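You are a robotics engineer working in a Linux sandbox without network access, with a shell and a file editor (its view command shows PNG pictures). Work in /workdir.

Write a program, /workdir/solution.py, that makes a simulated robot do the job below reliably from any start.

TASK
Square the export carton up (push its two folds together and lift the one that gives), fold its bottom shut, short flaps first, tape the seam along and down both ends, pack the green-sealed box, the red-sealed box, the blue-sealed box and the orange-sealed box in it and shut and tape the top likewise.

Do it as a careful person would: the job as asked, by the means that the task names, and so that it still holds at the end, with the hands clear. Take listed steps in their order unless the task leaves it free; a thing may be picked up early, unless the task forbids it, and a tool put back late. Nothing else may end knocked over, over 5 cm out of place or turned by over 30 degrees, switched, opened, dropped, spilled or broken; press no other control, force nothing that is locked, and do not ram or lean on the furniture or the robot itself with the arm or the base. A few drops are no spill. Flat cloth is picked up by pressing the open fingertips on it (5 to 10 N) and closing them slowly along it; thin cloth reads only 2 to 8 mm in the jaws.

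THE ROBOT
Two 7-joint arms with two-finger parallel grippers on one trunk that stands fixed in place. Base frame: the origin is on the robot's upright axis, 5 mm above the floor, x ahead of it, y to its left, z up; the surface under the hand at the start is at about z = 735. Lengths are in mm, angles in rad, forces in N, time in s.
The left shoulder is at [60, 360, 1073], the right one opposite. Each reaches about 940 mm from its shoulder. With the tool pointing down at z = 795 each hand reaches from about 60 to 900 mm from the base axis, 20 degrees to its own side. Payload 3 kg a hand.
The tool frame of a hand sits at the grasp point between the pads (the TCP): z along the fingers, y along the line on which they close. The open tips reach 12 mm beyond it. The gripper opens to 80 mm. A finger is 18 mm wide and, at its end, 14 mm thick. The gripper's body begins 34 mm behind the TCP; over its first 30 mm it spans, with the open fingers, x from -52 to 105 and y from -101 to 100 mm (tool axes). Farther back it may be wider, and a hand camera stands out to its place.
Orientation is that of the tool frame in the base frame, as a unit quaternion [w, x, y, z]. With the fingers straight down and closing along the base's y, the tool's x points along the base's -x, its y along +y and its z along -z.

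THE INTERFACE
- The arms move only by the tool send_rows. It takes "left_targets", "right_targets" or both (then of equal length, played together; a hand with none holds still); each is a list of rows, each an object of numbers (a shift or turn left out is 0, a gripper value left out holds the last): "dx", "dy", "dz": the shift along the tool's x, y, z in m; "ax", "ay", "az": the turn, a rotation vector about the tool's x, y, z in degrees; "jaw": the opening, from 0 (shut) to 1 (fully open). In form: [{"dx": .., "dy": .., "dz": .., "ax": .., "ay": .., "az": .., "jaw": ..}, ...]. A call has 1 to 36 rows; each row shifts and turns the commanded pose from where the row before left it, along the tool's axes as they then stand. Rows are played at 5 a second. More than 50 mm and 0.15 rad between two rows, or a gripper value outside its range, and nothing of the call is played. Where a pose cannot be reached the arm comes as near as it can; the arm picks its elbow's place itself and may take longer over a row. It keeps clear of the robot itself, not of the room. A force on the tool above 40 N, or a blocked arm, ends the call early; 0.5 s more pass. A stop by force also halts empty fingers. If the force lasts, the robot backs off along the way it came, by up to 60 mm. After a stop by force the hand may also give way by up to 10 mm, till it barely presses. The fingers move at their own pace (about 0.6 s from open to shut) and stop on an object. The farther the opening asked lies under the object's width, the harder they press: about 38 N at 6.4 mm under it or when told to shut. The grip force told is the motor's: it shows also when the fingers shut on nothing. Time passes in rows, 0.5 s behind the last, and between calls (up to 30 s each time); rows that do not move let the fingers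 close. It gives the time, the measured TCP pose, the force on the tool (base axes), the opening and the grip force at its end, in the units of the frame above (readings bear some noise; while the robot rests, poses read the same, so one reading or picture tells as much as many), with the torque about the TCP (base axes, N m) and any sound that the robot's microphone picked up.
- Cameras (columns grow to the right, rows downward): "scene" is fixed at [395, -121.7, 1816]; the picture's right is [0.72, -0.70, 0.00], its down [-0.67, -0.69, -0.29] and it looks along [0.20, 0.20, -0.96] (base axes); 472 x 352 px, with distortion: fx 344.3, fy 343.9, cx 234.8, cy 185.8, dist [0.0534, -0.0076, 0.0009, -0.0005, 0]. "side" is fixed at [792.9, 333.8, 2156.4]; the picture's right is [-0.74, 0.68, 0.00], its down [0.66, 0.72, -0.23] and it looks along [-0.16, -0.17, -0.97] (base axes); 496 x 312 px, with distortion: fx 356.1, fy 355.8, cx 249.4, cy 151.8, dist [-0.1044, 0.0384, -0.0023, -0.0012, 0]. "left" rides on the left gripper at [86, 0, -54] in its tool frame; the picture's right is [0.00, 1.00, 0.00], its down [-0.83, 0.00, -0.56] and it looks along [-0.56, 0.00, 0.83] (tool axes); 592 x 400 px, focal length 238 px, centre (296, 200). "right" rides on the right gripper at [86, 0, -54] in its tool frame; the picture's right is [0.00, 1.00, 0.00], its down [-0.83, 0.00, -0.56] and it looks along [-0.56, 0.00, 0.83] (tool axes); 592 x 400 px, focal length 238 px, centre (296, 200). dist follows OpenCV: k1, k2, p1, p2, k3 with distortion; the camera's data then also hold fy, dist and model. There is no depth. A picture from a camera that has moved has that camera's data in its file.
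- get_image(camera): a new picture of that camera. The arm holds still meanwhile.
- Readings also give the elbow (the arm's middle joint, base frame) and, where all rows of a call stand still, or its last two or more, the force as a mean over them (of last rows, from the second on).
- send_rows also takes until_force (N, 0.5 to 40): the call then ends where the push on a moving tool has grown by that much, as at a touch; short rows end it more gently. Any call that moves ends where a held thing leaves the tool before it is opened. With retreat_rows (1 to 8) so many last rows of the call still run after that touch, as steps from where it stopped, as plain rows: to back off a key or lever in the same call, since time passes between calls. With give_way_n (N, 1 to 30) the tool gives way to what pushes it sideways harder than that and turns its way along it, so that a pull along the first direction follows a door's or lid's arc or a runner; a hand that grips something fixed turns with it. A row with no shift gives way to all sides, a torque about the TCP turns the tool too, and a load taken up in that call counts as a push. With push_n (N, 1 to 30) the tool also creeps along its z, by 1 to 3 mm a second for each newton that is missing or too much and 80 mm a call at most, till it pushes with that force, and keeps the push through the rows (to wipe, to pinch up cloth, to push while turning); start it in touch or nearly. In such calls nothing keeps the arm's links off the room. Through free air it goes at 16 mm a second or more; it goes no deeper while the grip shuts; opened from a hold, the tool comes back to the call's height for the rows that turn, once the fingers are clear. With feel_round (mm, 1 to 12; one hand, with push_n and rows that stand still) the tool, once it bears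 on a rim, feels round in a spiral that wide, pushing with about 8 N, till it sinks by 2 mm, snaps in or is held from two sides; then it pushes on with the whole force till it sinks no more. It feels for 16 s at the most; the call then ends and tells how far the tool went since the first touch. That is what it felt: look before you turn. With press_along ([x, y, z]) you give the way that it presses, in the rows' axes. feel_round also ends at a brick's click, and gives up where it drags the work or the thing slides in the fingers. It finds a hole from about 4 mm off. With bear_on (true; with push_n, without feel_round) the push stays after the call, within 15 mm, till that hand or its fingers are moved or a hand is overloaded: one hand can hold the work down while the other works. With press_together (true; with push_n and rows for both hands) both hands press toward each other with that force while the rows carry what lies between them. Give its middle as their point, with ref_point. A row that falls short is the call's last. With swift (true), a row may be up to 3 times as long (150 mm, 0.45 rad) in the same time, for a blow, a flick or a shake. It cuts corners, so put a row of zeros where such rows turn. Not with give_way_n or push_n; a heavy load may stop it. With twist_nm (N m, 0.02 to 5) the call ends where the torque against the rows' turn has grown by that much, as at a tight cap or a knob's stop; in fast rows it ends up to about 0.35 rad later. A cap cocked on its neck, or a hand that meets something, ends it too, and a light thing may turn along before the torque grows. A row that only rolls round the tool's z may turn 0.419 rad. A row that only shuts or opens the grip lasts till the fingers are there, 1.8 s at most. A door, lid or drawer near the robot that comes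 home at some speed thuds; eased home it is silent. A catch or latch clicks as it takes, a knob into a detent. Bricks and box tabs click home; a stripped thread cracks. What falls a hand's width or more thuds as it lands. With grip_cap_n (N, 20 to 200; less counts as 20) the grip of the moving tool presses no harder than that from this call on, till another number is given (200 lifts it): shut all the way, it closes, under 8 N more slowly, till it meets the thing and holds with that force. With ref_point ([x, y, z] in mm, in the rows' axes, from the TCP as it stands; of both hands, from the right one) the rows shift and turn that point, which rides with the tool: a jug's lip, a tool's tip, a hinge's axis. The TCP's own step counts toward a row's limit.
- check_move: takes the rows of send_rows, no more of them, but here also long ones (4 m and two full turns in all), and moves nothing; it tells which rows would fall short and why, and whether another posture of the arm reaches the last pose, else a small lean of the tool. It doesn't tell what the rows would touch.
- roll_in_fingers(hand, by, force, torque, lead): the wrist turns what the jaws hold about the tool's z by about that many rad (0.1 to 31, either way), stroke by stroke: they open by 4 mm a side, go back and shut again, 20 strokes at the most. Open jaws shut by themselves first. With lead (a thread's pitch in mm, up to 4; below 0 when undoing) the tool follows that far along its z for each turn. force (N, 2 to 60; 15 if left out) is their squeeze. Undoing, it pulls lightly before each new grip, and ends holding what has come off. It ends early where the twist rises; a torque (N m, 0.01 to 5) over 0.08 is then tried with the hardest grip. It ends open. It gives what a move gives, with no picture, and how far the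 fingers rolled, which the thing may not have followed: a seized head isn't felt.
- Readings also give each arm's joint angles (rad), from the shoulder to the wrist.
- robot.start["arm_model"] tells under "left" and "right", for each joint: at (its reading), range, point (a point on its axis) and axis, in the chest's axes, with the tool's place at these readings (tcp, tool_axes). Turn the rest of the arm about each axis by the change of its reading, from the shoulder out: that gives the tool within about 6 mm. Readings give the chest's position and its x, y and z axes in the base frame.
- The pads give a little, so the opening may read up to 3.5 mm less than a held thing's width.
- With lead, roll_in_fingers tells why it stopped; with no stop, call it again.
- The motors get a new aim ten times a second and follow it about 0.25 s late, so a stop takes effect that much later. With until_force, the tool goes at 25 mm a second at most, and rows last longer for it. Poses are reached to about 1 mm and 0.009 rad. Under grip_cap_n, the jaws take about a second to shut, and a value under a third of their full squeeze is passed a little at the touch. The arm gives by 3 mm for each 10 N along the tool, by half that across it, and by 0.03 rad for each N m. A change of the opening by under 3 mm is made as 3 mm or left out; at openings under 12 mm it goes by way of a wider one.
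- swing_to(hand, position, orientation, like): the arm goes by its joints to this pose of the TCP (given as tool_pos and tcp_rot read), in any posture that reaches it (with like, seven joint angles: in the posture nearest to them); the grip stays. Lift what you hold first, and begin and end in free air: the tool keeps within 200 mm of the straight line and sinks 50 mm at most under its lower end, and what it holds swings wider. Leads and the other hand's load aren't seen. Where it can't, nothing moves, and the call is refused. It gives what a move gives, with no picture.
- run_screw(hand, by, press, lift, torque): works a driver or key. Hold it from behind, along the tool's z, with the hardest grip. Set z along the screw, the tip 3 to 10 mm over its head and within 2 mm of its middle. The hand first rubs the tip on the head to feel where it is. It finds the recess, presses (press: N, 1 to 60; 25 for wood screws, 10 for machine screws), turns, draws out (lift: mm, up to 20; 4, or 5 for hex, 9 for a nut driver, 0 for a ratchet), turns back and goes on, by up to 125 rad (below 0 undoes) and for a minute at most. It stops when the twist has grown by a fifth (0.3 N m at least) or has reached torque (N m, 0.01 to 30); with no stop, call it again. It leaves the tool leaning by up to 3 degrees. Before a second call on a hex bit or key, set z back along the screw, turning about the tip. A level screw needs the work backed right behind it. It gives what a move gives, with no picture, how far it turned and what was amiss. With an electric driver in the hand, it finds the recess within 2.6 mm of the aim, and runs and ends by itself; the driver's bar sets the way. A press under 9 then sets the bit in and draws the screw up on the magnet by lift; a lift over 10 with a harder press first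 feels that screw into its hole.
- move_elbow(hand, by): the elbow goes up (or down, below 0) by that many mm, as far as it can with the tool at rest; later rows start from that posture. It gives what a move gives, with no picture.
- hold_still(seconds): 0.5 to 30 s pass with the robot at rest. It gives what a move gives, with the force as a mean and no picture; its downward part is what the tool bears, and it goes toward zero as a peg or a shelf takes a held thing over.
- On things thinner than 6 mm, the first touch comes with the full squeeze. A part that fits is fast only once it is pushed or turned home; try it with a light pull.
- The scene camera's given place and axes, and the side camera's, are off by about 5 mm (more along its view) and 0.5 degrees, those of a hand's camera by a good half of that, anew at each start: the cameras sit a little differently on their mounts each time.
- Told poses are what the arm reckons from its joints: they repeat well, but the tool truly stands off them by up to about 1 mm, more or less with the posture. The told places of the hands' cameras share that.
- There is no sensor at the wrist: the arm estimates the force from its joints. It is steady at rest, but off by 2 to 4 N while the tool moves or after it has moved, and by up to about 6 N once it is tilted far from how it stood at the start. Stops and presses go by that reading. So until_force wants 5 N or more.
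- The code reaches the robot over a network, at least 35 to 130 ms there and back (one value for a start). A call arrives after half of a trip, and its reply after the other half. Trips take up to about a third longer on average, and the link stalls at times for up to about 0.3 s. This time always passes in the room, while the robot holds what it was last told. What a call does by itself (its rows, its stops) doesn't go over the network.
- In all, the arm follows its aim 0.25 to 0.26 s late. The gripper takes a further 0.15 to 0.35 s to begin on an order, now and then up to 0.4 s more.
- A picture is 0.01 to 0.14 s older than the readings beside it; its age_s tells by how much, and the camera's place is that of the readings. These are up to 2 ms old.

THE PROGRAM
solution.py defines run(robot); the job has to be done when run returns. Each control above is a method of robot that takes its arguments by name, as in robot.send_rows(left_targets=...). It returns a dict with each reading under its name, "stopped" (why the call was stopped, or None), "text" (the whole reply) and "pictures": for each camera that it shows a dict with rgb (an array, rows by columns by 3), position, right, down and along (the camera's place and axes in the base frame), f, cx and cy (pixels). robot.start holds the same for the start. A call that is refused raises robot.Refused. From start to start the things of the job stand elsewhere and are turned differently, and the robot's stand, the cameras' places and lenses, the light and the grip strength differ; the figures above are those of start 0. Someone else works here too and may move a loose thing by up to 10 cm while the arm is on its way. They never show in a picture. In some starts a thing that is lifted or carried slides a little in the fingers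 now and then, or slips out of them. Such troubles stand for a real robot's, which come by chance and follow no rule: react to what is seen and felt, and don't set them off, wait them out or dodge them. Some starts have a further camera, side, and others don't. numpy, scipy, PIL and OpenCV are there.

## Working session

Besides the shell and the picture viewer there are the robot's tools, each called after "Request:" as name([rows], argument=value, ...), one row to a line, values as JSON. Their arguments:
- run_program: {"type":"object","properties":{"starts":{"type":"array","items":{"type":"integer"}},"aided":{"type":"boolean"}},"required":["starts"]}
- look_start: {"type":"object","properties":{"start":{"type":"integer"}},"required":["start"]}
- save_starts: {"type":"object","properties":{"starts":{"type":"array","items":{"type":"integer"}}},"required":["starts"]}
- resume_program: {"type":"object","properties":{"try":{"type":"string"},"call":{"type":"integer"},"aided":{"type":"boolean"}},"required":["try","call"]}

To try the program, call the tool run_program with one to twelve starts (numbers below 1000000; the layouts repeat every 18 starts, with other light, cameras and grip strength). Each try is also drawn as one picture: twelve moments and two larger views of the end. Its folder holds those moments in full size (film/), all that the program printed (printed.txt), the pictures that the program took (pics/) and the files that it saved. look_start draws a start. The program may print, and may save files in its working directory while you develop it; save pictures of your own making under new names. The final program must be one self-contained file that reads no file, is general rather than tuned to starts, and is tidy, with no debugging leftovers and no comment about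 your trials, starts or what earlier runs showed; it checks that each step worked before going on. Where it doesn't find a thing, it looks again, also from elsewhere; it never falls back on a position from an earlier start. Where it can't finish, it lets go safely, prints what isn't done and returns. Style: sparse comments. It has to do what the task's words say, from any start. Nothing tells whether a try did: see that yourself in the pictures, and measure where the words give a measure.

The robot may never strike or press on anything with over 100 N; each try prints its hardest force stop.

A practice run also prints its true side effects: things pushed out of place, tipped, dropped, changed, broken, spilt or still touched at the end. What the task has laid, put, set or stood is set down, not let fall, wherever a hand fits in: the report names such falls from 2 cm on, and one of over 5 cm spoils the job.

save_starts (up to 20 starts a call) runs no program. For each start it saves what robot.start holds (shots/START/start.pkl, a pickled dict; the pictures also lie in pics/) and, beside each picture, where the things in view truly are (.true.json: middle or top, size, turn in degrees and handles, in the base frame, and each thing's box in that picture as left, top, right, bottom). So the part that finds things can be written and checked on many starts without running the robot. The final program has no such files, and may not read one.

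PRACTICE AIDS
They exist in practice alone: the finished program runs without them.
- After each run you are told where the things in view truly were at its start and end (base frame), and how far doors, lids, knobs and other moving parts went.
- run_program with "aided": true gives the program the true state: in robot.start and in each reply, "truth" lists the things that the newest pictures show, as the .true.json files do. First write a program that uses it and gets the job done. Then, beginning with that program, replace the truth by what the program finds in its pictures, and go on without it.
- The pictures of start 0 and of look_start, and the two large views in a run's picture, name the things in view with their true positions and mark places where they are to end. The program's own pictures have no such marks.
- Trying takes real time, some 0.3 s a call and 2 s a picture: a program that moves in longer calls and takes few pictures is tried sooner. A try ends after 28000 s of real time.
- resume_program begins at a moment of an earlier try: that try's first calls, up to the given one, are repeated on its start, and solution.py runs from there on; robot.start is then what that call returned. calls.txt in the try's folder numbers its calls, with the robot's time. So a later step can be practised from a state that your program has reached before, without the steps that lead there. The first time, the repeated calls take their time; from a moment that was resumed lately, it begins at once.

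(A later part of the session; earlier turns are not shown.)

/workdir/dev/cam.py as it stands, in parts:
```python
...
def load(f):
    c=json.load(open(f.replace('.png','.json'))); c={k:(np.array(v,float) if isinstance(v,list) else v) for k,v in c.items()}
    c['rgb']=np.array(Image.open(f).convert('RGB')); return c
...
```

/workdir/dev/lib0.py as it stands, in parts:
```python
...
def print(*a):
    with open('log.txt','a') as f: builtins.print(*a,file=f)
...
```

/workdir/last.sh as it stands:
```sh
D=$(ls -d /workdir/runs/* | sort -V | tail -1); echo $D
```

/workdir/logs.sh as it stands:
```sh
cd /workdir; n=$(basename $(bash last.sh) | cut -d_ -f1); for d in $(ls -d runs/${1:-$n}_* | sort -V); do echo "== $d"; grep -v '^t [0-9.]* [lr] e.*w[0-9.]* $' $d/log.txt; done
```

Request:
run_program(starts=[33,34,35,42], aided=true)

```text
start 33: the program ran to its end; ended at 45 s after 29 calls; force stops 0; side effects: none; picture: runs/050_start33/film.png
truly, at the start (base frame, mm): green-sealed box middle [566.0, -152.0, 811.0], turned 180.0 degrees; export carton inside top [643.0, 259.0, 822.0], turned -138.0 degrees; red-sealed box middle [563.0, -210.0, 811.0], turned 180.0 degrees; blue-sealed box middle [565.0, -268.0, 811.0], turned 180.0 degrees; orange-sealed box middle [563.0, -326.0, 811.0], turned 180.0 degrees; export carton back bottom flap middle [502.0, 192.0, 755.0], turned to 0.0 degrees (shut 90.0, open 0.0); export carton back wall middle [579.0, 107.0, 755.0], turned to 178.0 degrees (shut 90.0, open 0.0); export carton right bottom flap middle [483.0, 169.0, 748.0], turned to -0.0 degrees (shut 90.0, open 0.0); export carton front bottom flap middle [614.0, 292.0, 746.0], turned to 0.0 degrees (shut 90.0, open 0.0);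 export carton left bottom flap middle [638.0, 310.0, 752.0], turned to 0.0 degrees (shut 90.0, open 0.0); export carton right wall middle [556.0, 87.0, 748.0], turned to 2.0 degrees (shut 90.0, open 0.0); ribbed foam stand middle [565.0, -239.0, 761.0], turned 180.0 degrees; export carton left wall middle [712.0, 228.0, 752.0], turned to 2.0 degrees (shut 90.0, open 0.0); export carton back top flap middle [655.0, 23.0, 755.0], turned to 0.0 degrees (shut 90.0, open 0.0); export carton right top flap middle [630.0, 6.0, 748.0], turned to -0.0 degrees (shut 90.0, open 0.0); export carton front top flap middle [766.0, 123.0, 746.0], turned to 0.0 degrees (shut 90.0, open 0.0)
truly, at the end (base frame, mm): export carton middle [690.0, 208.0, 746.0], turned -138.0 degrees; green-sealed box middle [566.0, -152.0, 811.0], turned 180.0 degrees; export carton inside top [643.0, 259.0, 822.0], turned -138.0 degrees; red-sealed box middle [563.0, -210.0, 811.0], turned 180.0 degrees; blue-sealed box middle [565.0, -268.0, 811.0], turned 180.0 degrees; orange-sealed box middle [563.0, -326.0, 811.0], turned 180.0 degrees; ribbed foam stand middle [565.0, -239.0, 761.0], turned 180.0 degrees; export carton left bottom flap middle [638.0, 310.0, 752.0], turned to 0.0 degrees (shut 90.0, open 0.0); export carton front bottom flap middle [614.0, 292.0, 746.0], turned to 0.0 degrees (shut 90.0, open 0.0); export carton back bottom flap middle [502.0, 192.0, 755.0], turned to 0.0 degrees (shut 90.0, open 0.0); export carton right bottom flap middle [483.0, 169.0, 748.0], turned to -0.0 degrees (shut 90.0, open 0.0); export carton right top flap middle [630.0, 6.0, 748.0], turned to -0.0 degrees (shut 90.0, open 0.0); red tape gun middle [762.0, 443.0, 773.0], turned 3.0 degrees
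truly, parts that move: export carton back bottom flap turns from 90 (shut) to 0 (open) degrees: 0 at the start, 0 to 0 on the way, 0 at the end; export carton back wall turns from 90 (shut) to 0 (open) degrees: 178 at the start, 178 to 178 on the way, 178 at the end; export carton right bottom flap turns from 90 (shut) to 0 (open) degrees: -0 at the start, -0 to -0 on the way, -0 at the end; export carton front bottom flap turns from 90 (shut) to 0 (open) degrees: 0 at the start, 0 to 0 on the way, 0 at the end; export carton left bottom flap turns from 90 (shut) to 0 (open) degrees: 0 at the start, 0 to 0 on the way, 0 at the end; export carton right wall turns from 90 (shut) to 0 (open) degrees: 2 at the start, 2 to 2 on the way, 2 at the end; export carton left wall turns from 90 (shut) to 0 (open) degrees: 2 at the start, 2 to 2 on the way, 2 at the end; export carton back top flap turns from 90 (shut) to 0 (open) degrees: 0 at the start, 0 to 0 on the way, 0 at the end

start 34: the program ran to its end; ended at 50 s after 29 calls; force stops 0; side effects: none; picture: runs/050_start34/film.png
truly, at the start (base frame, mm): green-sealed box middle [571.0, -214.0, 811.0], turned -71.0 degrees; export carton inside top [631.0, 267.0, 822.0], turned -118.0 degrees; red-sealed box middle [627.0, -197.0, 811.0], turned -71.0 degrees; blue-sealed box middle [681.0, -176.0, 811.0], turned -71.0 degrees; orange-sealed box middle [736.0, -159.0, 811.0], turned -71.0 degrees; ribbed foam stand middle [653.0, -186.0, 761.0], turned -71.0 degrees; export carton left bottom flap middle [610.0, 312.0, 752.0], turned to 0.0 degrees (shut 90.0, open 0.0); export carton front bottom flap middle [592.0, 288.0, 746.0], turned to 0.0 degrees (shut 90.0, open 0.0); export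 carton left wall middle [706.0, 260.0, 752.0], turned to 2.0 degrees (shut 90.0, open 0.0); red tape gun middle [637.0, 465.0, 773.0], turned -7.0 degrees; export carton back bottom flap middle [521.0, 156.0, 755.0], turned to 0.0 degrees (shut 90.0, open 0.0); export carton back wall middle [621.0, 102.0, 755.0], turned to 178.0 degrees (shut 90.0, open 0.0); export carton left top flap middle [803.0, 208.0, 752.0], turned to 0.0 degrees (shut 90.0, open 0.0); export carton front top flap middle [792.0, 180.0, 746.0], turned to 0.0 degrees (shut 90.0, open 0.0); export carton right wall middle [607.0, 75.0, 748.0], turned to 2.0 degrees (shut 90.0, open 0.0); export carton back top flap middle [721.0, 48.0, 755.0], turned to 0.0 degrees (shut 90.0, open 0.0)
truly, at the end (base frame, mm): export carton middle [692.0, 234.0, 746.0], turned -118.0 degrees; green-sealed box middle [571.0, -214.0, 811.0], turned -71.0 degrees; export carton inside top [631.0, 267.0, 822.0], turned -118.0 degrees; red-sealed box middle [627.0, -197.0, 811.0], turned -71.0 degrees; blue-sealed box middle [681.0, -176.0, 811.0], turned -71.0 degrees; orange-sealed box middle [736.0, -159.0, 811.0], turned -71.0 degrees; red tape gun middle [637.0, 465.0, 773.0], turned -7.0 degrees; ribbed foam stand middle [653.0, -186.0, 761.0], turned -71.0 degrees; export carton left bottom flap middle [610.0, 312.0, 752.0], turned to 0.0 degrees (shut 90.0, open 0.0); export carton front bottom flap middle [592.0, 288.0, 746.0], turned to 0.0 degrees (shut 90.0, open 0.0); export carton back bottom flap middle [521.0, 156.0, 755.0], turned to 0.0 degrees (shut 90.0, open 0.0); export carton left wall middle [706.0, 260.0, 752.0], turned to 2.0 degrees (shut 90.0, open 0.0)
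truly, parts that move: export carton left bottom flap turns from 90 (shut) to 0 (open) degrees: 0 at the start, 0 to 0 on the way, 0 at the end; export carton front bottom flap turns from 90 (shut) to 0 (open) degrees: 0 at the start, 0 to 0 on the way, 0 at the end; export carton left wall turns from 90 (shut) to 0 (open) degrees: 2 at the start, 2 to 2 on the way, 2 at the end; export carton back bottom flap turns from 90 (shut) to 0 (open) degrees: 0 at the start, 0 to 0 on the way, 0 at the end; export carton back wall turns from 90 (shut) to 0 (open) degrees: 178 at the start, 178 to 178 on the way, 178 at the end; export carton left top flap turns from 90 (shut) to 0 (open) degrees: 0 at the start, 0 to 0 on the way, 0 at the end; export carton front top flap turns from 90 (shut) to 0 (open) degrees: 0 at the start, 0 to 0 on the way, 0 at the end; export carton right wall turns from 90 (shut) to 0 (open) degrees: 2 at the start, 2 to 2 on the way, 2 at the end

start 35: the program ran to its end; ended at 48 s after 29 calls; force stops 0; side effects: none; picture: runs/050_start35/film.png
truly, at the start (base frame, mm): green-sealed box middle [570.0, -189.0, 804.0], turned -175.0 degrees; export carton inside top [580.0, 155.0, 815.0], turned -153.0 degrees; red-sealed box middle [573.0, -247.0, 804.0], turned -175.0 degrees; blue-sealed box middle [580.0, -305.0, 804.0], turned -175.0 degrees; orange-sealed box middle [583.0, -363.0, 804.0], turned -175.0 degrees; export carton left bottom flap middle [588.0, 205.0, 745.0], turned to 0.0 degrees (shut 90.0, open 0.0); export carton front bottom flap middle [560.0, 195.0, 739.0], turned to 0.0 degrees (shut 90.0, open 0.0); export carton left wall middle [639.0, 107.0, 745.0], turned to 2.0 degrees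 (shut 90.0, open 0.0); export carton back bottom flap middle [426.0, 126.0, 748.0], turned to 0.0 degrees (shut 90.0, open 0.0); export carton back wall middle [478.0, 25.0, 748.0], turned to 178.0 degrees (shut 90.0, open 0.0); export carton left top flap middle [689.0, 9.0, 745.0], turned to 0.0 degrees (shut 90.0, open 0.0); export carton front top flap middle [664.0, -8.0, 739.0], turned to 0.0 degrees (shut 90.0, open 0.0); ribbed foam stand middle [577.0, -276.0, 754.0], turned -175.0 degrees; export carton back top flap middle [530.0, -76.0, 748.0], turned to 0.0 degrees (shut 90.0, open 0.0); export carton right top flap middle [502.0, -87.0, 741.0], turned to -0.0 degrees (shut 90.0, open 0.0); red tape gun middle [763.0, 443.0, 766.0], turned -3.0 degrees
truly, at the end (base frame, mm): export carton middle [612.0, 93.0, 739.0], turned -153.0 degrees; green-sealed box middle [570.0, -189.0, 804.0], turned -175.0 degrees; export carton inside top [580.0, 155.0, 815.0], turned -153.0 degrees; red-sealed box middle [573.0, -247.0, 804.0], turned -175.0 degrees; blue-sealed box middle [580.0, -305.0, 804.0], turned -175.0 degrees; orange-sealed box middle [583.0, -363.0, 804.0], turned -175.0 degrees; ribbed foam stand middle [577.0, -276.0, 754.0], turned -175.0 degrees; export carton back top flap middle [530.0, -76.0, 748.0], turned to 0.0 degrees (shut 90.0, open 0.0); export carton right wall middle [451.0, 11.0, 741.0], turned to 2.0 degrees (shut 90.0, open 0.0); export carton left bottom flap middle [588.0, 205.0, 745.0], turned to 0.0 degrees (shut 90.0, open 0.0); export carton back wall middle [478.0, 25.0, 748.0], turned to 178.0 degrees (shut 90.0, open 0.0); export carton front bottom flap middle [560.0, 195.0, 739.0], turned to 0.0 degrees (shut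 90.0, open 0.0)
truly, parts that move: export carton left bottom flap turns from 90 (shut) to 0 (open) degrees: 0 at the start, 0 to 0 on the way, 0 at the end; export carton front bottom flap turns from 90 (shut) to 0 (open) degrees: 0 at the start, 0 to 0 on the way, 0 at the end; export carton left wall turns from 90 (shut) to 0 (open) degrees: 2 at the start, 2 to 2 on the way, 2 at the end; export carton back bottom flap turns from 90 (shut) to 0 (open) degrees: 0 at the start, 0 to 0 on the way, 0 at the end; export carton back wall turns from 90 (shut) to 0 (open) degrees: 178 at the start, 178 to 178 on the way, 178 at the end; export carton left top flap turns from 90 (shut) to 0 (open) degrees: 0 at the start, 0 to 0 on the way, 0 at the end; export carton front top flap turns from 90 (shut) to 0 (open) degrees: 0 at the start, 0 to 0 on the way, 0 at the end; export carton back top flap turns from 90 (shut) to 0 (open) degrees: 0 at the start, 0 to 0 on the way, 0 at the end

start 42: the program ran to its end; ended at 50 s after 29 calls; force stops 0; side effects: none; picture: runs/050_start42/film.png
truly, at the start (base frame, mm): green-sealed box middle [840.0, 66.0, 801.0], turned 176.0 degrees; export carton inside top [631.0, 143.0, 812.0], turned 177.0 degrees; red-sealed box middle [834.0, 9.0, 801.0], turned 176.0 degrees; blue-sealed box middle [831.0, -49.0, 801.0], turned 176.0 degrees; orange-sealed box middle [825.0, -107.0, 801.0], turned 176.0 degrees; export carton left bottom flap middle [663.0, 182.0, 742.0], turned to 0.0 degrees (shut 90.0, open 0.0); export carton front bottom flap middle [633.0, 187.0, 735.0], turned to 0.0 degrees (shut 90.0, open 0.0); export carton back top flap middle [471.0, -31.0, 745.0], turned to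 0.0 degrees (shut 90.0, open 0.0); export carton back bottom flap middle [484.0, 196.0, 745.0], turned to 0.0 degrees (shut 90.0, open 0.0); export carton right top flap middle [441.0, -26.0, 738.0], turned to -0.0 degrees (shut 90.0, open 0.0); export carton left wall middle [657.0, 72.0, 742.0], turned to 2.0 degrees (shut 90.0, open 0.0); export carton front top flap middle [620.0, -40.0, 735.0], turned to 0.0 degrees (shut 90.0, open 0.0); export carton left top flap middle [651.0, -38.0, 742.0], turned to 0.0 degrees (shut 90.0, open 0.0); export carton back wall middle [477.0, 82.0, 745.0], turned to 178.0 degrees (shut 90.0, open 0.0); red tape gun middle [819.0, 391.0, 763.0], turned -1.0 degrees
truly, at the end (base frame, mm): export carton middle [627.0, 74.0, 735.0], turned 177.0 degrees; green-sealed box middle [840.0, 66.0, 801.0], turned 176.0 degrees; export carton inside top [631.0, 143.0, 812.0], turned 177.0 degrees; red-sealed box middle [834.0, 9.0, 801.0], turned 176.0 degrees; blue-sealed box middle [831.0, -49.0, 801.0], turned 176.0 degrees; orange-sealed box middle [825.0, -107.0, 801.0], turned 176.0 degrees; export carton back top flap middle [471.0, -31.0, 745.0], turned to 0.0 degrees (shut 90.0, open 0.0); export carton right top flap middle [441.0, -26.0, 738.0], turned to -0.0 degrees (shut 90.0, open 0.0); export carton back bottom flap middle [484.0, 196.0, 745.0], turned to 0.0 degrees (shut 90.0, open 0.0); export carton front top flap middle [620.0, -40.0, 735.0], turned to 0.0 degrees (shut 90.0, open 0.0); export carton left top flap middle [651.0, -38.0, 742.0], turned to 0.0 degrees (shut 90.0, open 0.0)
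truly, parts that move: export carton left bottom flap turns from 90 (shut) to 0 (open) degrees: 0 at the start, 0 to 0 on the way, 0 at the end; export carton front bottom flap turns from 90 (shut) to 0 (open) degrees: 0 at the start, 0 to 0 on the way, 0 at the end; export carton back top flap turns from 90 (shut) to 0 (open) degrees: 0 at the start, 0 to 0 on the way, 0 at the end; export carton back bottom flap turns from 90 (shut) to 0 (open) degrees: 0 at the start, 0 to 0 on the way, 0 at the end; export carton right top flap turns from 90 (shut) to 0 (open) degrees: -0 at the start, -0 to -0 on the way, -0 at the end; export carton left wall turns from 90 (shut) to 0 (open) degrees: 2 at the start, 2 to 2 on the way, 2 at the end; export carton front top flap turns from 90 (shut) to 0 (open) degrees: 0 at the start, 0 to 0 on the way, 0 at the end; export carton left top flap turns from 90 (shut) to 0 (open) degrees: 0 at the start, 0 to 0 on the way, 0 at the end
```

```bash
cd /workdir; bash logs.sh 049 | grep -v '^left\|^right\|^swing'; bash logs.sh 050 | grep -v '^left\|^right\|^swing'
```

```text
== runs/049_start18
== runs/049_start20
== runs/049_start21
== runs/049_start22
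== runs/049_start23
== runs/049_start25
== runs/049_start26
== runs/049_start27
== runs/049_start28
== runs/049_start29
== runs/049_start30
== runs/049_start31
== runs/050_start33
== runs/050_start34
== runs/050_start35
== runs/050_start42
```

```bash
cd /workdir; cat > dev/data.py <<'E'
import glob,pickle,numpy as np
_n={}; exec(open('/workdir/dev/lib0.py').read(),_n)
def survey(L):
    d=[f for f in sorted(glob.glob('/workdir/runs/04[79]_*/data.pkl')+glob.glob('/workdir/runs/050_*/data.pkl')) if int(f.split('start')[1].split('/')[0])%18==L][-1]
    D=pickle.load(open(d,'rb')); t={}
    for s in D: t.update(_n['T'](s))
    a,R,th=_n['cpose'](dict(truth=list(t.values()))); z0=a[2]-1.3
    t.setdefault('red tape gun',{9:dict(centre=[691,525,z0+29],yaw=-9)}.get(L))
    return D,dict(z0=z0,c=a+R[:,0]*179.5,yaw=np.degrees(np.arctan2(R[1,0],R[0,0])),gun=t['red tape gun'],boxes={n:t[n+'-sealed box'] for n in('green','red','blue','orange')},stand=t.get('ribbed foam stand'),leaflet=t.get('carton leaflet'),all=t)
E
python3 - <<'E'
import sys; sys.path.insert(0,'dev')
from data import *; import cv2
ims=[]
for L in range(18):
    D,t=survey(L); p=D[0]['pic']
    print(L,round(t['z0'],1),t['boxes']['red']['foot_top_z'],t['c'][:2].round(),round(t['yaw']),t['gun'] and (t['gun']['centre'][:2],t['gun']['yaw']),t['stand']['centre'][:2],t['stand']['yaw'],t['leaflet'] and (t['leaflet']['centre'][:2],t['leaflet']['yaw']),p['rgb'].shape[:2],p['f'],'dist' in p)
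    ims.append(cv2.resize(p['rgb'],(330,230),interpolation=cv2.INTER_AREA))
print(p.keys())
ims+=[ims[0]*0]*2
cv2.imwrite('v/a.png',np.vstack([np.hstack(ims[i:i+5]) for i in range(0,20,5)])[...,::-1])
E
```

```text
0 736.3 [738.0, 864.0] [646. 141.] -119 ([667.0, 492.0], 3.0) [649.0, -178.0] 87.0 None (400, 592) 237.6 False
1 740.8 [742.0, 868.0] [606. 351.] -114 ([613.0, 652.0], 12.0) [722.0, -19.0] -170.0 ([933.0, 337.0], -87.0) (400, 592) 237.6 False
2 739.1 [741.0, 867.0] [610. 203.] -86 ([575.0, 516.0], -12.0) [468.0, -188.0] -74.0 None (400, 592) 237.6 False
3 738.8 [740.0, 866.0] [579. 170.] -102 ([529.0, 484.0], 15.0) [633.0, -181.0] -39.0 ([955.0, 228.0], -82.0) (400, 592) 237.6 False
4 734.4 [736.0, 862.0] [485.  60.] -155 ([660.0, 407.0], 15.0) [652.0, -270.0] 34.0 None (400, 592) 237.6 False
5 734.4 [736.0, 862.0] [626. 195.] -100 ([656.0, 533.0], 20.0) [594.0, -213.0] 147.0 ([959.0, 141.0], -96.0) (400, 592) 237.6 False
6 736.1 [738.0, 864.0] [552.  78.] 177 ([819.0, 391.0], -1.0) [834.0, -21.0] 176.0 ([1055.0, 58.0], -96.0) (400, 592) 237.6 False
7 741.6 [743.0, 869.0] [556. 109.] 166 ([573.0, 388.0], 17.0) [599.0, -260.0] 103.0 None (400, 592) 237.6 False
8 751.6 [752.0, 879.0] [620. 186.] -116 ([710.0, 557.0], 7.0) [680.0, -169.0] 167.0 None (400, 592) 237.6 FalseTraceback (most recent call last):
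  File "<stdin>", line 6, in <module>
TypeError: 'NoneType' object is not subscriptable
```

View /workdir/v/a.png

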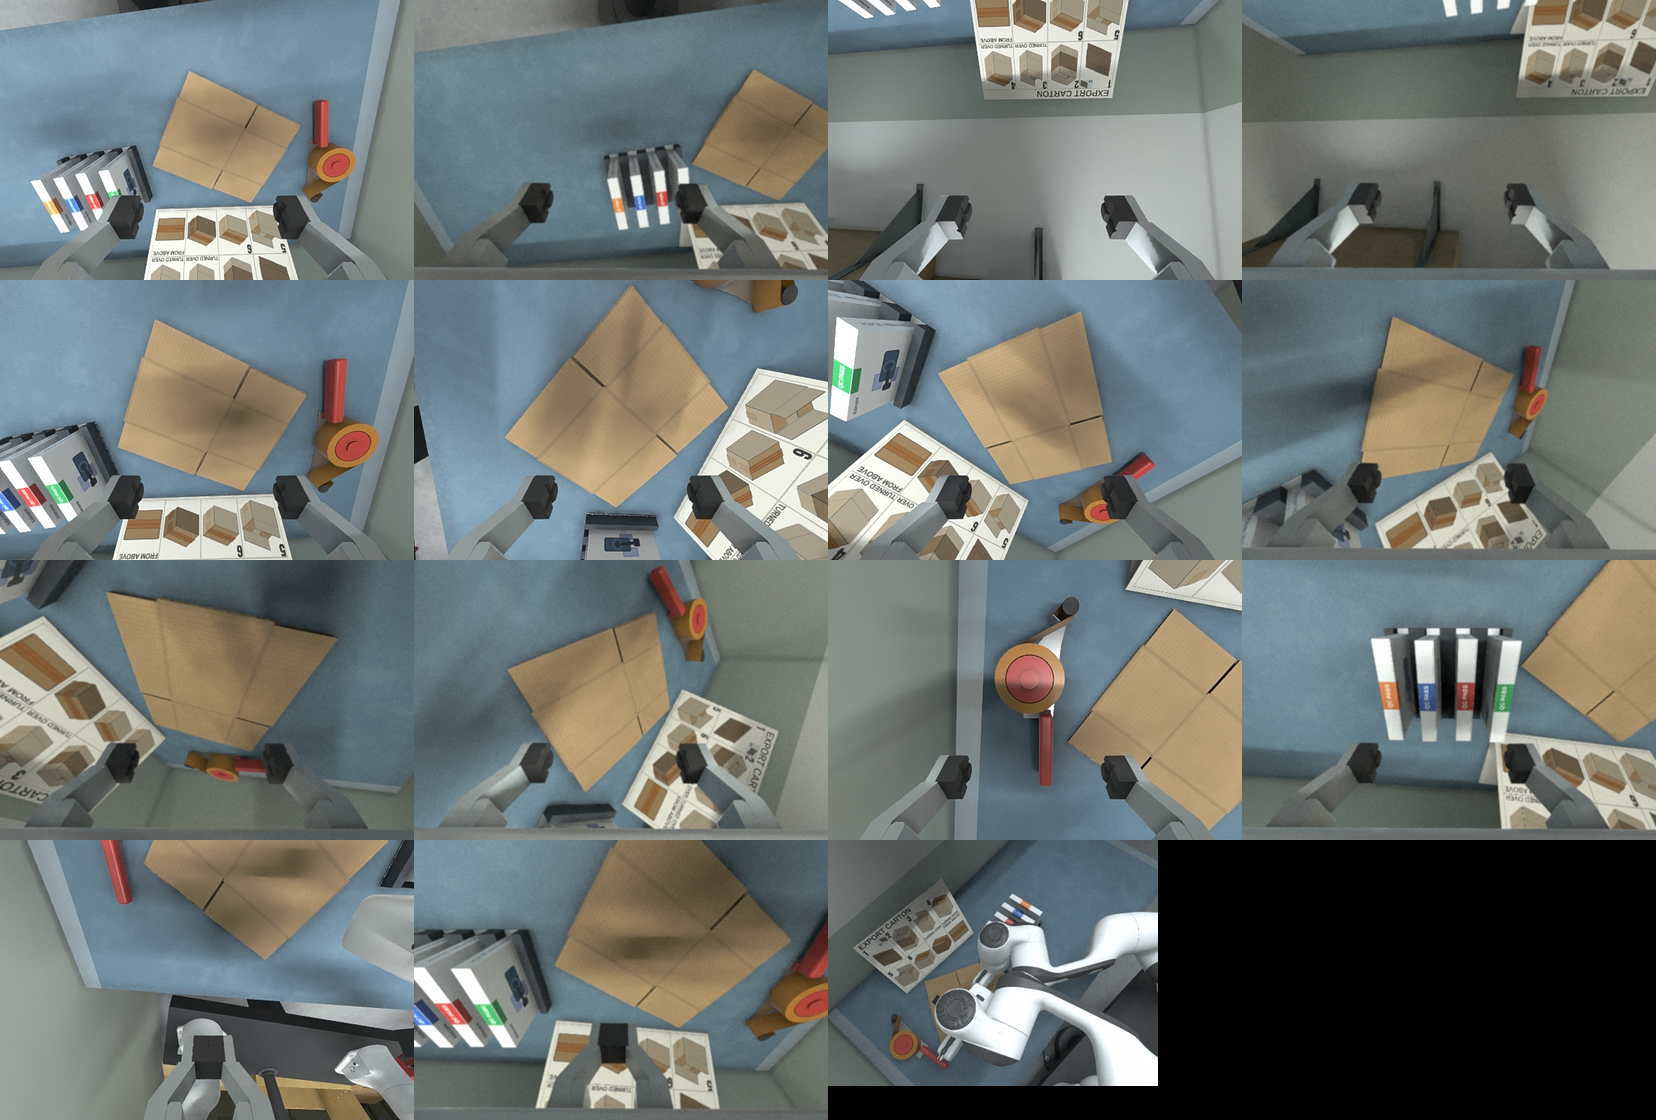

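```bash
cd /workdir; rm v/a.png; python3 - <<'E'
s=open('dev/data.py').read()
s=s.replace("z0=a[2]-1.3","z0=a[2]-2.5").replace("stand=t.get('ribbed foam stand')","stand=t.get('ribbed foam stand') or dict(centre=np.mean([v['centre'] for k,v in t.items() if 'sealed' in k],0),yaw=t['red-sealed box']['yaw'])")
open('dev/data.py','w').write(s)
import sys; sys.path.insert(0,'dev')
from data import *; import cv2
ims=[]
for L in range(18):
    D,t=survey(L); p=D[0]['pic']
    if L>8: print(L,round(t['z0'],1),t['boxes']['red']['foot_top_z'],t['c'][:2].round(),round(t['yaw']),t['gun'] and (t['gun']['centre'][:2],t['gun']['yaw']),t['stand']['centre'][:2],t['stand']['yaw'],t['leaflet'] and (t['leaflet']['centre'][:2],t['leaflet']['yaw']),p['rgb'].shape[:2],p['f'],'dist' in p,t['stand'].get('foot_top_z'))
    ims.append(cv2.resize(p['rgb'],(330,230),interpolation=cv2.INTER_AREA))
print(p.keys()); print({k:v['pivot'] for k,v in t['all'].items() if 'pivot' in v})
ims+=[ims[0]*0]*2
cv2.imwrite('v/a.png',np.vstack([np.hstack(ims[i:i+5]) for i in range(0,20,5)])[...,::-1])
E
```

```text
9 749.2 [752.0, 878.0] [486. 199.] -124 ([691, 525], -9) [ 779.2 -172.8] -164.0 None (400, 592) 237.6 False None
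10 750.5 [753.0, 880.0] [650. 130.] -149 None [ 790.5 -180. ] -148.0 None (400, 592) 237.6 False None
11 746.0 [748.0, 875.0] [596. 222.] -87 ([565.0, 633.0], 18.0) [619.0, -124.0] -149.0 ([928.0, 363.0], -85.0) (400, 592) 237.6 False [744.0, 778.0]
12 740.7 [743.0, 869.0] [489. 287.] -164 ([662.0, 577.0], 7.0) [771.0, -135.0] 12.0 ([940.0, 278.0], -88.0) (400, 592) 237.6 False [739.0, 773.0]
13 737.4 [739.0, 866.0] [664. 150.] 178 ([791.0, 467.0], 18.0) [594.0, -140.0] 15.0 None (400, 592) 237.6 False [735.0, 769.0]
14 741.6 [744.0, 870.0] [561.  69.] -161 ([612.0, 469.0], -10.0) [708.0, -230.0] -9.0 None (400, 592) 237.6 False [740.0, 774.0]
15 745.6 [748.0, 874.0] [634. 157.] -138 ([762.0, 443.0], 3.0) [565.0, -239.0] 180.0 None (400, 592) 237.6 False [744.0, 778.0]
16 745.6 [748.0, 874.0] [657. 168.] -118 ([637.0, 465.0], -7.0) [653.0, -186.0] -71.0 ([986.0, 118.0], -94.0) (400, 592) 237.6 False [744.0, 778.0]
17 738.4 [741.0, 867.0] [545.  59.] -153 ([763.0, 443.0], -3.0) [577.0, -276.0] -175.0 None (400, 592) 237.6 False [737.0, 771.0]
dict_keys(['position', 'right', 'down', 'along', 'f', 'cx', 'cy', 'age_s', 'rgb'])
{'back top flap': [513.0, -42.0, 748.0], 'right top flap': [484.0, -53.0, 741.0], 'back wall': [385.0, -23.0, 746.0], 'left bottom flap': [606.0, 171.0, 745.0], 'front bottom flap': [577.0, 161.0, 739.0], 'back bottom flap': [444.0, 92.0, 748.0], 'left wall': [572.0, 73.0, 746.0], 'front top flap': [646.0, 26.0, 739.0], 'left top flap': [671.0, 43.0, 745.0], 'right wall': [518.0, 45.0, 740.0]}
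```

View /workdir/v/a.png

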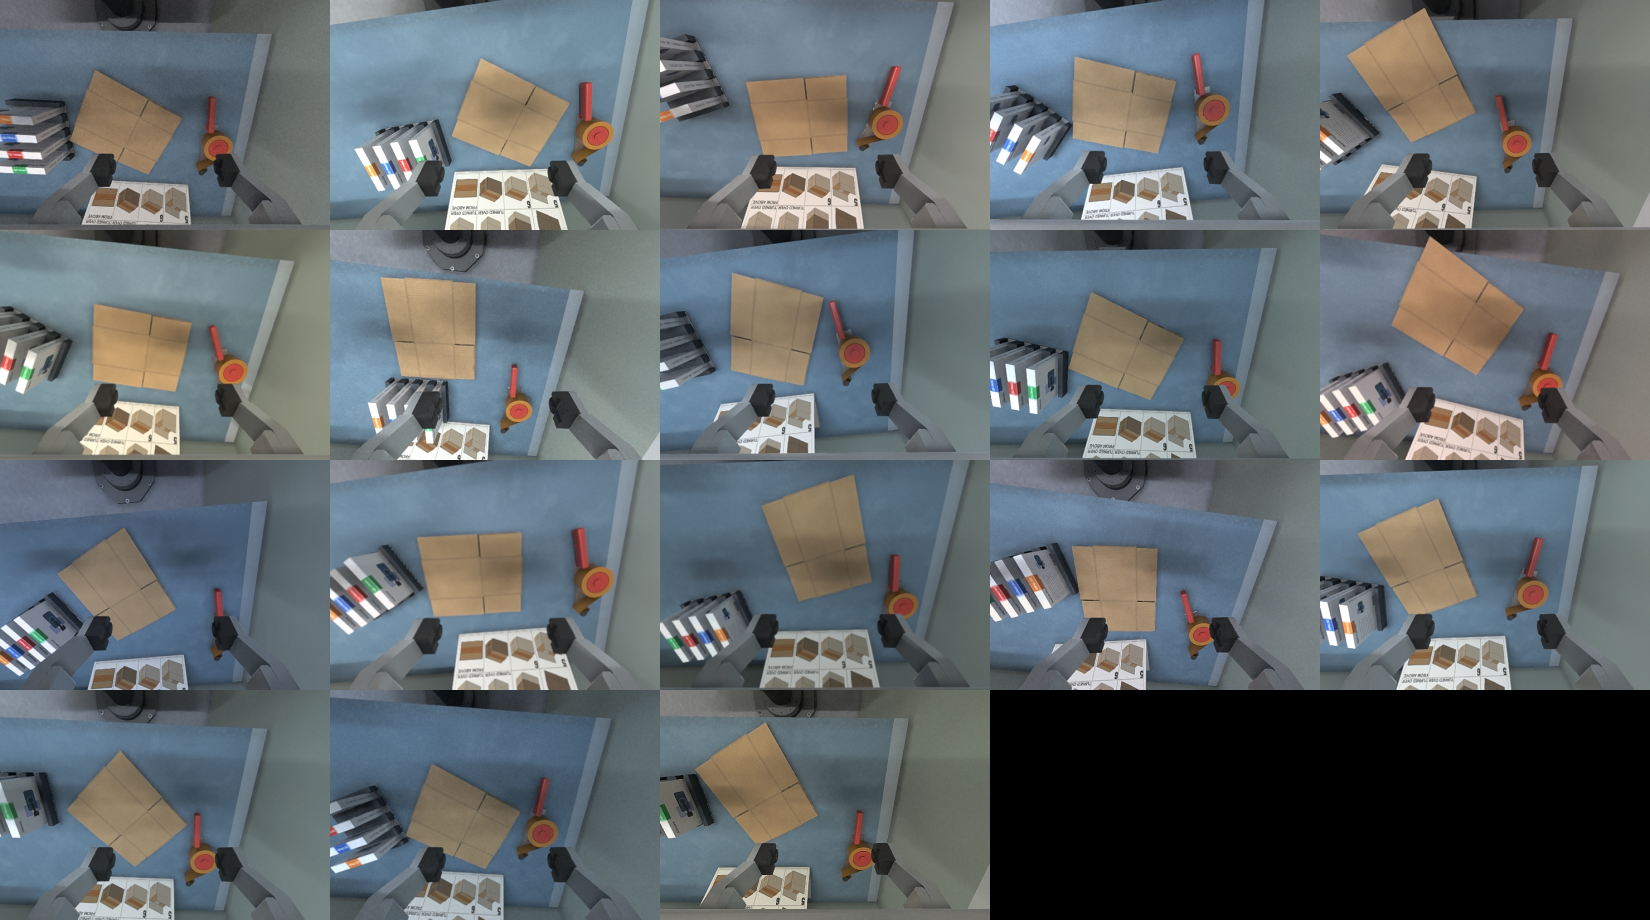

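```bash
cd /workdir && ls . dev && cat mk.sh last.sh logs.sh && cat dev/lib0.py
```

```text
.:
crop.py
dev
last.sh
logs.sh
mk.sh
mont.py
pics
runs
shots
solution.py
start0
v

dev:
cam.py
data.py
fl.py
kin.py
lay.py
lib0.py
ov.py
pk.py
sq.py
su.py
survey_run.py
tc.py
tp.py
truth.py
tu.py
cd /workdir; cat dev/lib0.py $(for n in "$@"; do echo dev/$n.py; done) - > solution.py
D=$(ls -d /workdir/runs/* | sort -V | tail -1); echo $D
cd /workdir; n=$(basename $(bash last.sh) | cut -d_ -f1); for d in $(ls -d runs/${1:-$n}_* | sort -V); do echo "== $d"; grep -v '^t [0-9.]* [lr] e.*w[0-9.]* $' $d/log.txt; done
import numpy as np, cv2, json, pickle
from scipy.spatial.transform import Rotation as Rot
np.set_printoptions(precision=1,suppress=True,linewidth=200)
A=lambda *v: np.array(v,float)
def unit(v):
    v=np.asarray(v,float); return v/np.linalg.norm(v)
def rot(axis,deg): return Rot.from_rotvec(unit(axis)*np.radians(deg)).as_matrix()
X,Y,Z=np.eye(3)
DOWN=np.diag([-1.,1,-1])
def quat(q): return Rot.from_quat([q[1],q[2],q[3],q[0]]).as_matrix()
def frame(z,x=None,y=None):
    z=unit(z)
    if x is not None:
        x=unit(x-z*(z@x)); y=np.cross(z,x)
    else:
        y=unit(y-z*(z@y)); x=np.cross(y,z)
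    return np.c_[x,y,z]
class Bot:
    def __init__(s,robot):
        s.r=robot; s.last=robot.start; s.cmd={}; s.jaw={}
        s.sync()
    def pose(s,h): return np.array(s.last[h+'_tool_pos'],float),quat(s.last[h+'_tcp_rot'])
    def force(s,h): return np.array(s.last[h+'_force'],float)
    def sync(s):
        for h in('left','right'): s.cmd[h]=s.pose(h)
    def rows(s,h,poses):
        p,R=s.cmd[h]; out=[]
        for w in poses:
            d=R.T@(w[0]-p)/1000; a=np.degrees(Rot.from_matrix(R.T@w[1]).as_rotvec())
            r=dict(dx=d[0],dy=d[1],dz=d[2],ax=a[0],ay=a[1],az=a[2])
            if len(w)>2 and w[2] is not None: r['jaw']=w[2]/80
            out.append({k:float(v) for k,v in r.items()}); p,R=w[0],w[1]
        return out
    def move(s,left=None,right=None,step=35,turn=7,say=True,**kw):
        ways={h:(w if isinstance(w,list) else [w]) for h,w in(('left',left),('right',right)) if w is not None}
        n=max(len(w) for w in ways.values())
        cur={h:s.cmd[h] for h in ways}; path={h:[] for h in ways}; q7={h:s.last[h+'_joint angles'][6] for h in ways}
        for i in range(n):
            tg={}
            k=1
            for h,w in ways.items():
                t=w[min(i,len(w)-1)]
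                p=cur[h][0] if t[0] is None else np.asarray(t[0],float); R=cur[h][1] if t[1] is None else t[1]
                D=cur[h][1].T@R; ax=np.cross(Z,D[:,2]); rv=ax/max(np.linalg.norm(ax),1e-9)*np.arctan2(np.linalg.norm(ax),D[2,2])
                tw=(Rot.from_rotvec(-rv)*Rot.from_matrix(D)).as_rotvec()[2]
                if abs(tw)>1 and abs(q7[h]-tw+.785)>np.pi: tw-=2*np.pi*np.sign(tw)
                rv[2]=tw; q7[h]-=tw
                tg[h]=(p,R,rv,t[2] if len(t)>2 else None)
                k=max(k,int(np.ceil(np.linalg.norm(p-cur[h][0])/step-1e-6)),int(np.ceil(np.degrees(np.linalg.norm(rv))/turn-1e-6)))
            for h,(p,R,rv,j) in tg.items():
                for m in range(1,k+1):
                    path[h].append((cur[h][0]+(p-cur[h][0])*m/k,cur[h][1]@(Rot.from_rotvec(rv*A(1,1,0)*m/k)*Rot.from_rotvec(rv*Z*m/k)).as_matrix(),j))
                cur[h]=(p,R)
        N=len(next(iter(path.values())))
        i=0
        while i<N:
            a={h+'_targets':s.rows(h,path[h][i:i+36]) for h in path}
            s.last=s.r.send_rows(**a,**kw); st=s.last['stopped'] or ''
            for h in path: s.cmd[h]=path[h][min(i+36,N)-1][:2]
            ex=[l for l in extra(s.last) if l and l not in st and st not in l or l and not st]
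            if say or st or ex:
                print('t',s.last['time_s'],' | '.join(f"{h[0]} e{(s.pose(h)[0]-s.cmd[h][0]).round().astype(int)} F{s.force(h).round().astype(int)} w{s.last[h+'_gripper_width']}" for h in path),st[:80],*[l[:300] for l in ex])
            if st:
                for h in path: s.cmd[h]=s.pose(h)
                if 'left the tool' in st:
                    i+=int(st.split()[3]); continue
                if 'passed its limit' in st or 'block' in st: s.sync(); raise Halt(st)
                break
            for h in path:
                if np.linalg.norm(s.pose(h)[0]-s.cmd[h][0])>8+.6*np.linalg.norm(s.force(h)): print('SHORT',h,s.pose(h)[0],s.cmd[h][0],np.degrees(s.last[h+'_joint angles'])); s.sync(); raise Halt('short')
            i+=36
        return s.last
    def check(s,**w):
        r=s.r.check_move(**{h+'_targets':s.rows(h,v) for h,v in w.items()}); print('CHECK',r['text'][:600]); return r
    def look(s,*cams):
        for c in cams: s.r.get_image(camera=c)
        s.last=s.r.hold_still(seconds=.5)
class Halt(Exception): pass
def run(robot):
    b=Bot(robot)
    try: main(robot,b)
    except Halt as e:
        show(b.last,'HALT')
        for c in('left','right','scene'): robot.get_image(camera=c)
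CAM=A(86,0,-54); CAL=unit(A(-.56,0,.83))
def view(target,direction,dist,xhint):
    d=unit(direction); 
    y=unit(np.cross(d,xhint)); R=frame(d,y=y)@rot(Y,np.degrees(np.arcsin(.56)))
    return (np.asarray(target)-d*dist-R@CAM,R)
def T(r): return {t['name'].replace('export carton ',''):t for t in r.get('truth',[])}
def show(r,tag=''):
    t=T(r)
    try:
        a,R,th=cpose(r); c=a+R@A(LL/2+WW/2*cosd(th),0,WW/2*sind(th)); ps=f"th={th:.0f} c{c.round()} u{(R[:,0]*100).round()} w{(R[:,1]*100).round()}"
    except Exception as e: ps='?'
    print('   ',tag,ps,' '.join(f"{''.join(w[0] for w in n.split()[:2])}={v['now']:.0f}" for n,v in sorted(t.items()) if 'flap' in n and abs(v['now'])>1.5),[l for l in r['text'].split('\n') if 'sound' in l or 'heard' in l] or '')
sind=lambda a:np.sin(np.radians(a)); cosd=lambda a:np.cos(np.radians(a))
def extra(r):
    ks=('time_s','left_','right_','chest','stops so','left joints allow','right joints allow')
    return [l for l in r['text'].split('\n') if not l.startswith(ks)]
ROLLER=A(141.5,-50.5,0); GRIP=A(-40,-17.5,0)
def gunpose(p,s,beta,tilt=16):
    xg=-(s*cosd(beta)+Z*sind(beta)); zg=np.cross(Z,s); G=np.c_[xg,np.cross(zg,xg),zg]
    return (p+G@(GRIP-ROLLER),G@frame(A(sind(tilt),0,-cosd(tilt)),x=X))
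import builtins
def print(*a):
    with open('log.txt','a') as f: builtins.print(*a,file=f)
from scipy.optimize import least_squares
LL,WW=209.5,149.5
def cpose(r):
    t=T(r); th=None
    for n in('left wall','right wall','back wall'):
        if n in t: th=t[n]['now'] if n!='back wall' else 180-t[n]['now']
    d=A(WW*cosd(th),0,WW*sind(th)); C=A(LL,0,0)
    M={'left wall':d,'back wall':C+d,'right wall':C}
    for e,s in(('top',1),('bottom',-1)):
        M.update({f'front {e} flap':C/2+s*75.5*Y,f'back {e} flap':C/2+d+s*75.5*Y,f'left {e} flap':d/2+s*72*Y,f'right {e} flap':C+d/2+s*72*Y})
    a=np.array([M[n] for n in M if n in t]); q=np.array([t[n]['pivot'] for n in M if n in t])
    R=Rot.align_vectors(q-q.mean(0),a-a.mean(0))[0].as_matrix()
    return q.mean(0)-R@a.mean(0),R,th

def centre(r):
    a,R,th=cpose(r); return a+R@A(LL/2+WW/2*cosd(th),0,WW/2*sind(th)),R,th
SIDE=dict(left=1,right=-1)
def both(f): return {h:f(s) for h,s in SIDE.items()}
class Kin:
    def __init__(s,start,h):
        m=start['arm_model'][h]; c=np.array(start['chest position']); s.at=A(*m['at']); s.rng=np.array(m['range'])
        s.pt=np.array(m['point'])+c; s.ax=np.array([unit(j) for j in m['axis']]); s.tcp=np.array(m['tcp'])+c; s.R=np.array(m['tool_axes']).T
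    def fk(s,q):
        R=np.eye(3);t=np.zeros(3);P=[];W=[]
        for p,a,r in zip(s.pt,s.ax,Rot.from_rotvec(s.ax*(q-s.at)[:,None]).as_matrix()):
            P.append(R@p+t);W.append(R@a); t=t+R@(p-r@p); R=R@r
        return R@s.tcp+t,R@s.R,np.array(P),np.array(W)
    def ik(s,p,R,q,n=40):
        mid=s.rng.mean(1); half=(s.rng[:,1]-s.rng[:,0])/2
        for i in range(n):
            t,r,P,W=s.fk(q); e=np.r_[(p-t)/300,Rot.from_matrix(R@r.T).as_rotvec()]
            J=np.r_[np.cross(W,t-P).T/300,W.T]; Ji=J.T@np.linalg.inv(J@J.T+1e-3*np.eye(6))
            d=Ji@e-(np.eye(7)-Ji@J)@(((q-mid)/half)**7*.3+q*A(0,0,.1,0,.03,0,0))*(i<n-6)
            q=np.clip(q+d*min(1,.4/max(abs(d).max(),1e-9)),s.rng[:,0],s.rng[:,1])
        return q,np.linalg.norm(e)*300
    def best(s,p,R):
        c=[s.ik(p,R,A(0,0,0,2,0,1,k)) for k in(-2.8,-.8,1.2)]
        return min(c,key=lambda v:v[1]+abs(v[0][2])+.3*abs(v[0][4])+.3*abs(v[0][6]+.785))
def swing(b,h,P,like=None):
    q,e=Kin(b.r.start,h).best(P[0],P[1]) if like is None else (np.radians(like),0)
    x=Rot.from_matrix(P[1]).as_quat()
    b.last=b.r.swing_to(hand=h,position=[float(v) for v in P[0]],orientation=[float(v) for v in np.roll(x,1)],like=[float(v) for v in q])
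    print('swing',b.last['time_s'],h,round(e),np.degrees(q).round(),np.degrees(b.last[h+'_joint angles']).round(),(b.pose(h)[0]-P[0]).round(1),extra(b.last))
    b.cmd[h]=(P[0],P[1])
```

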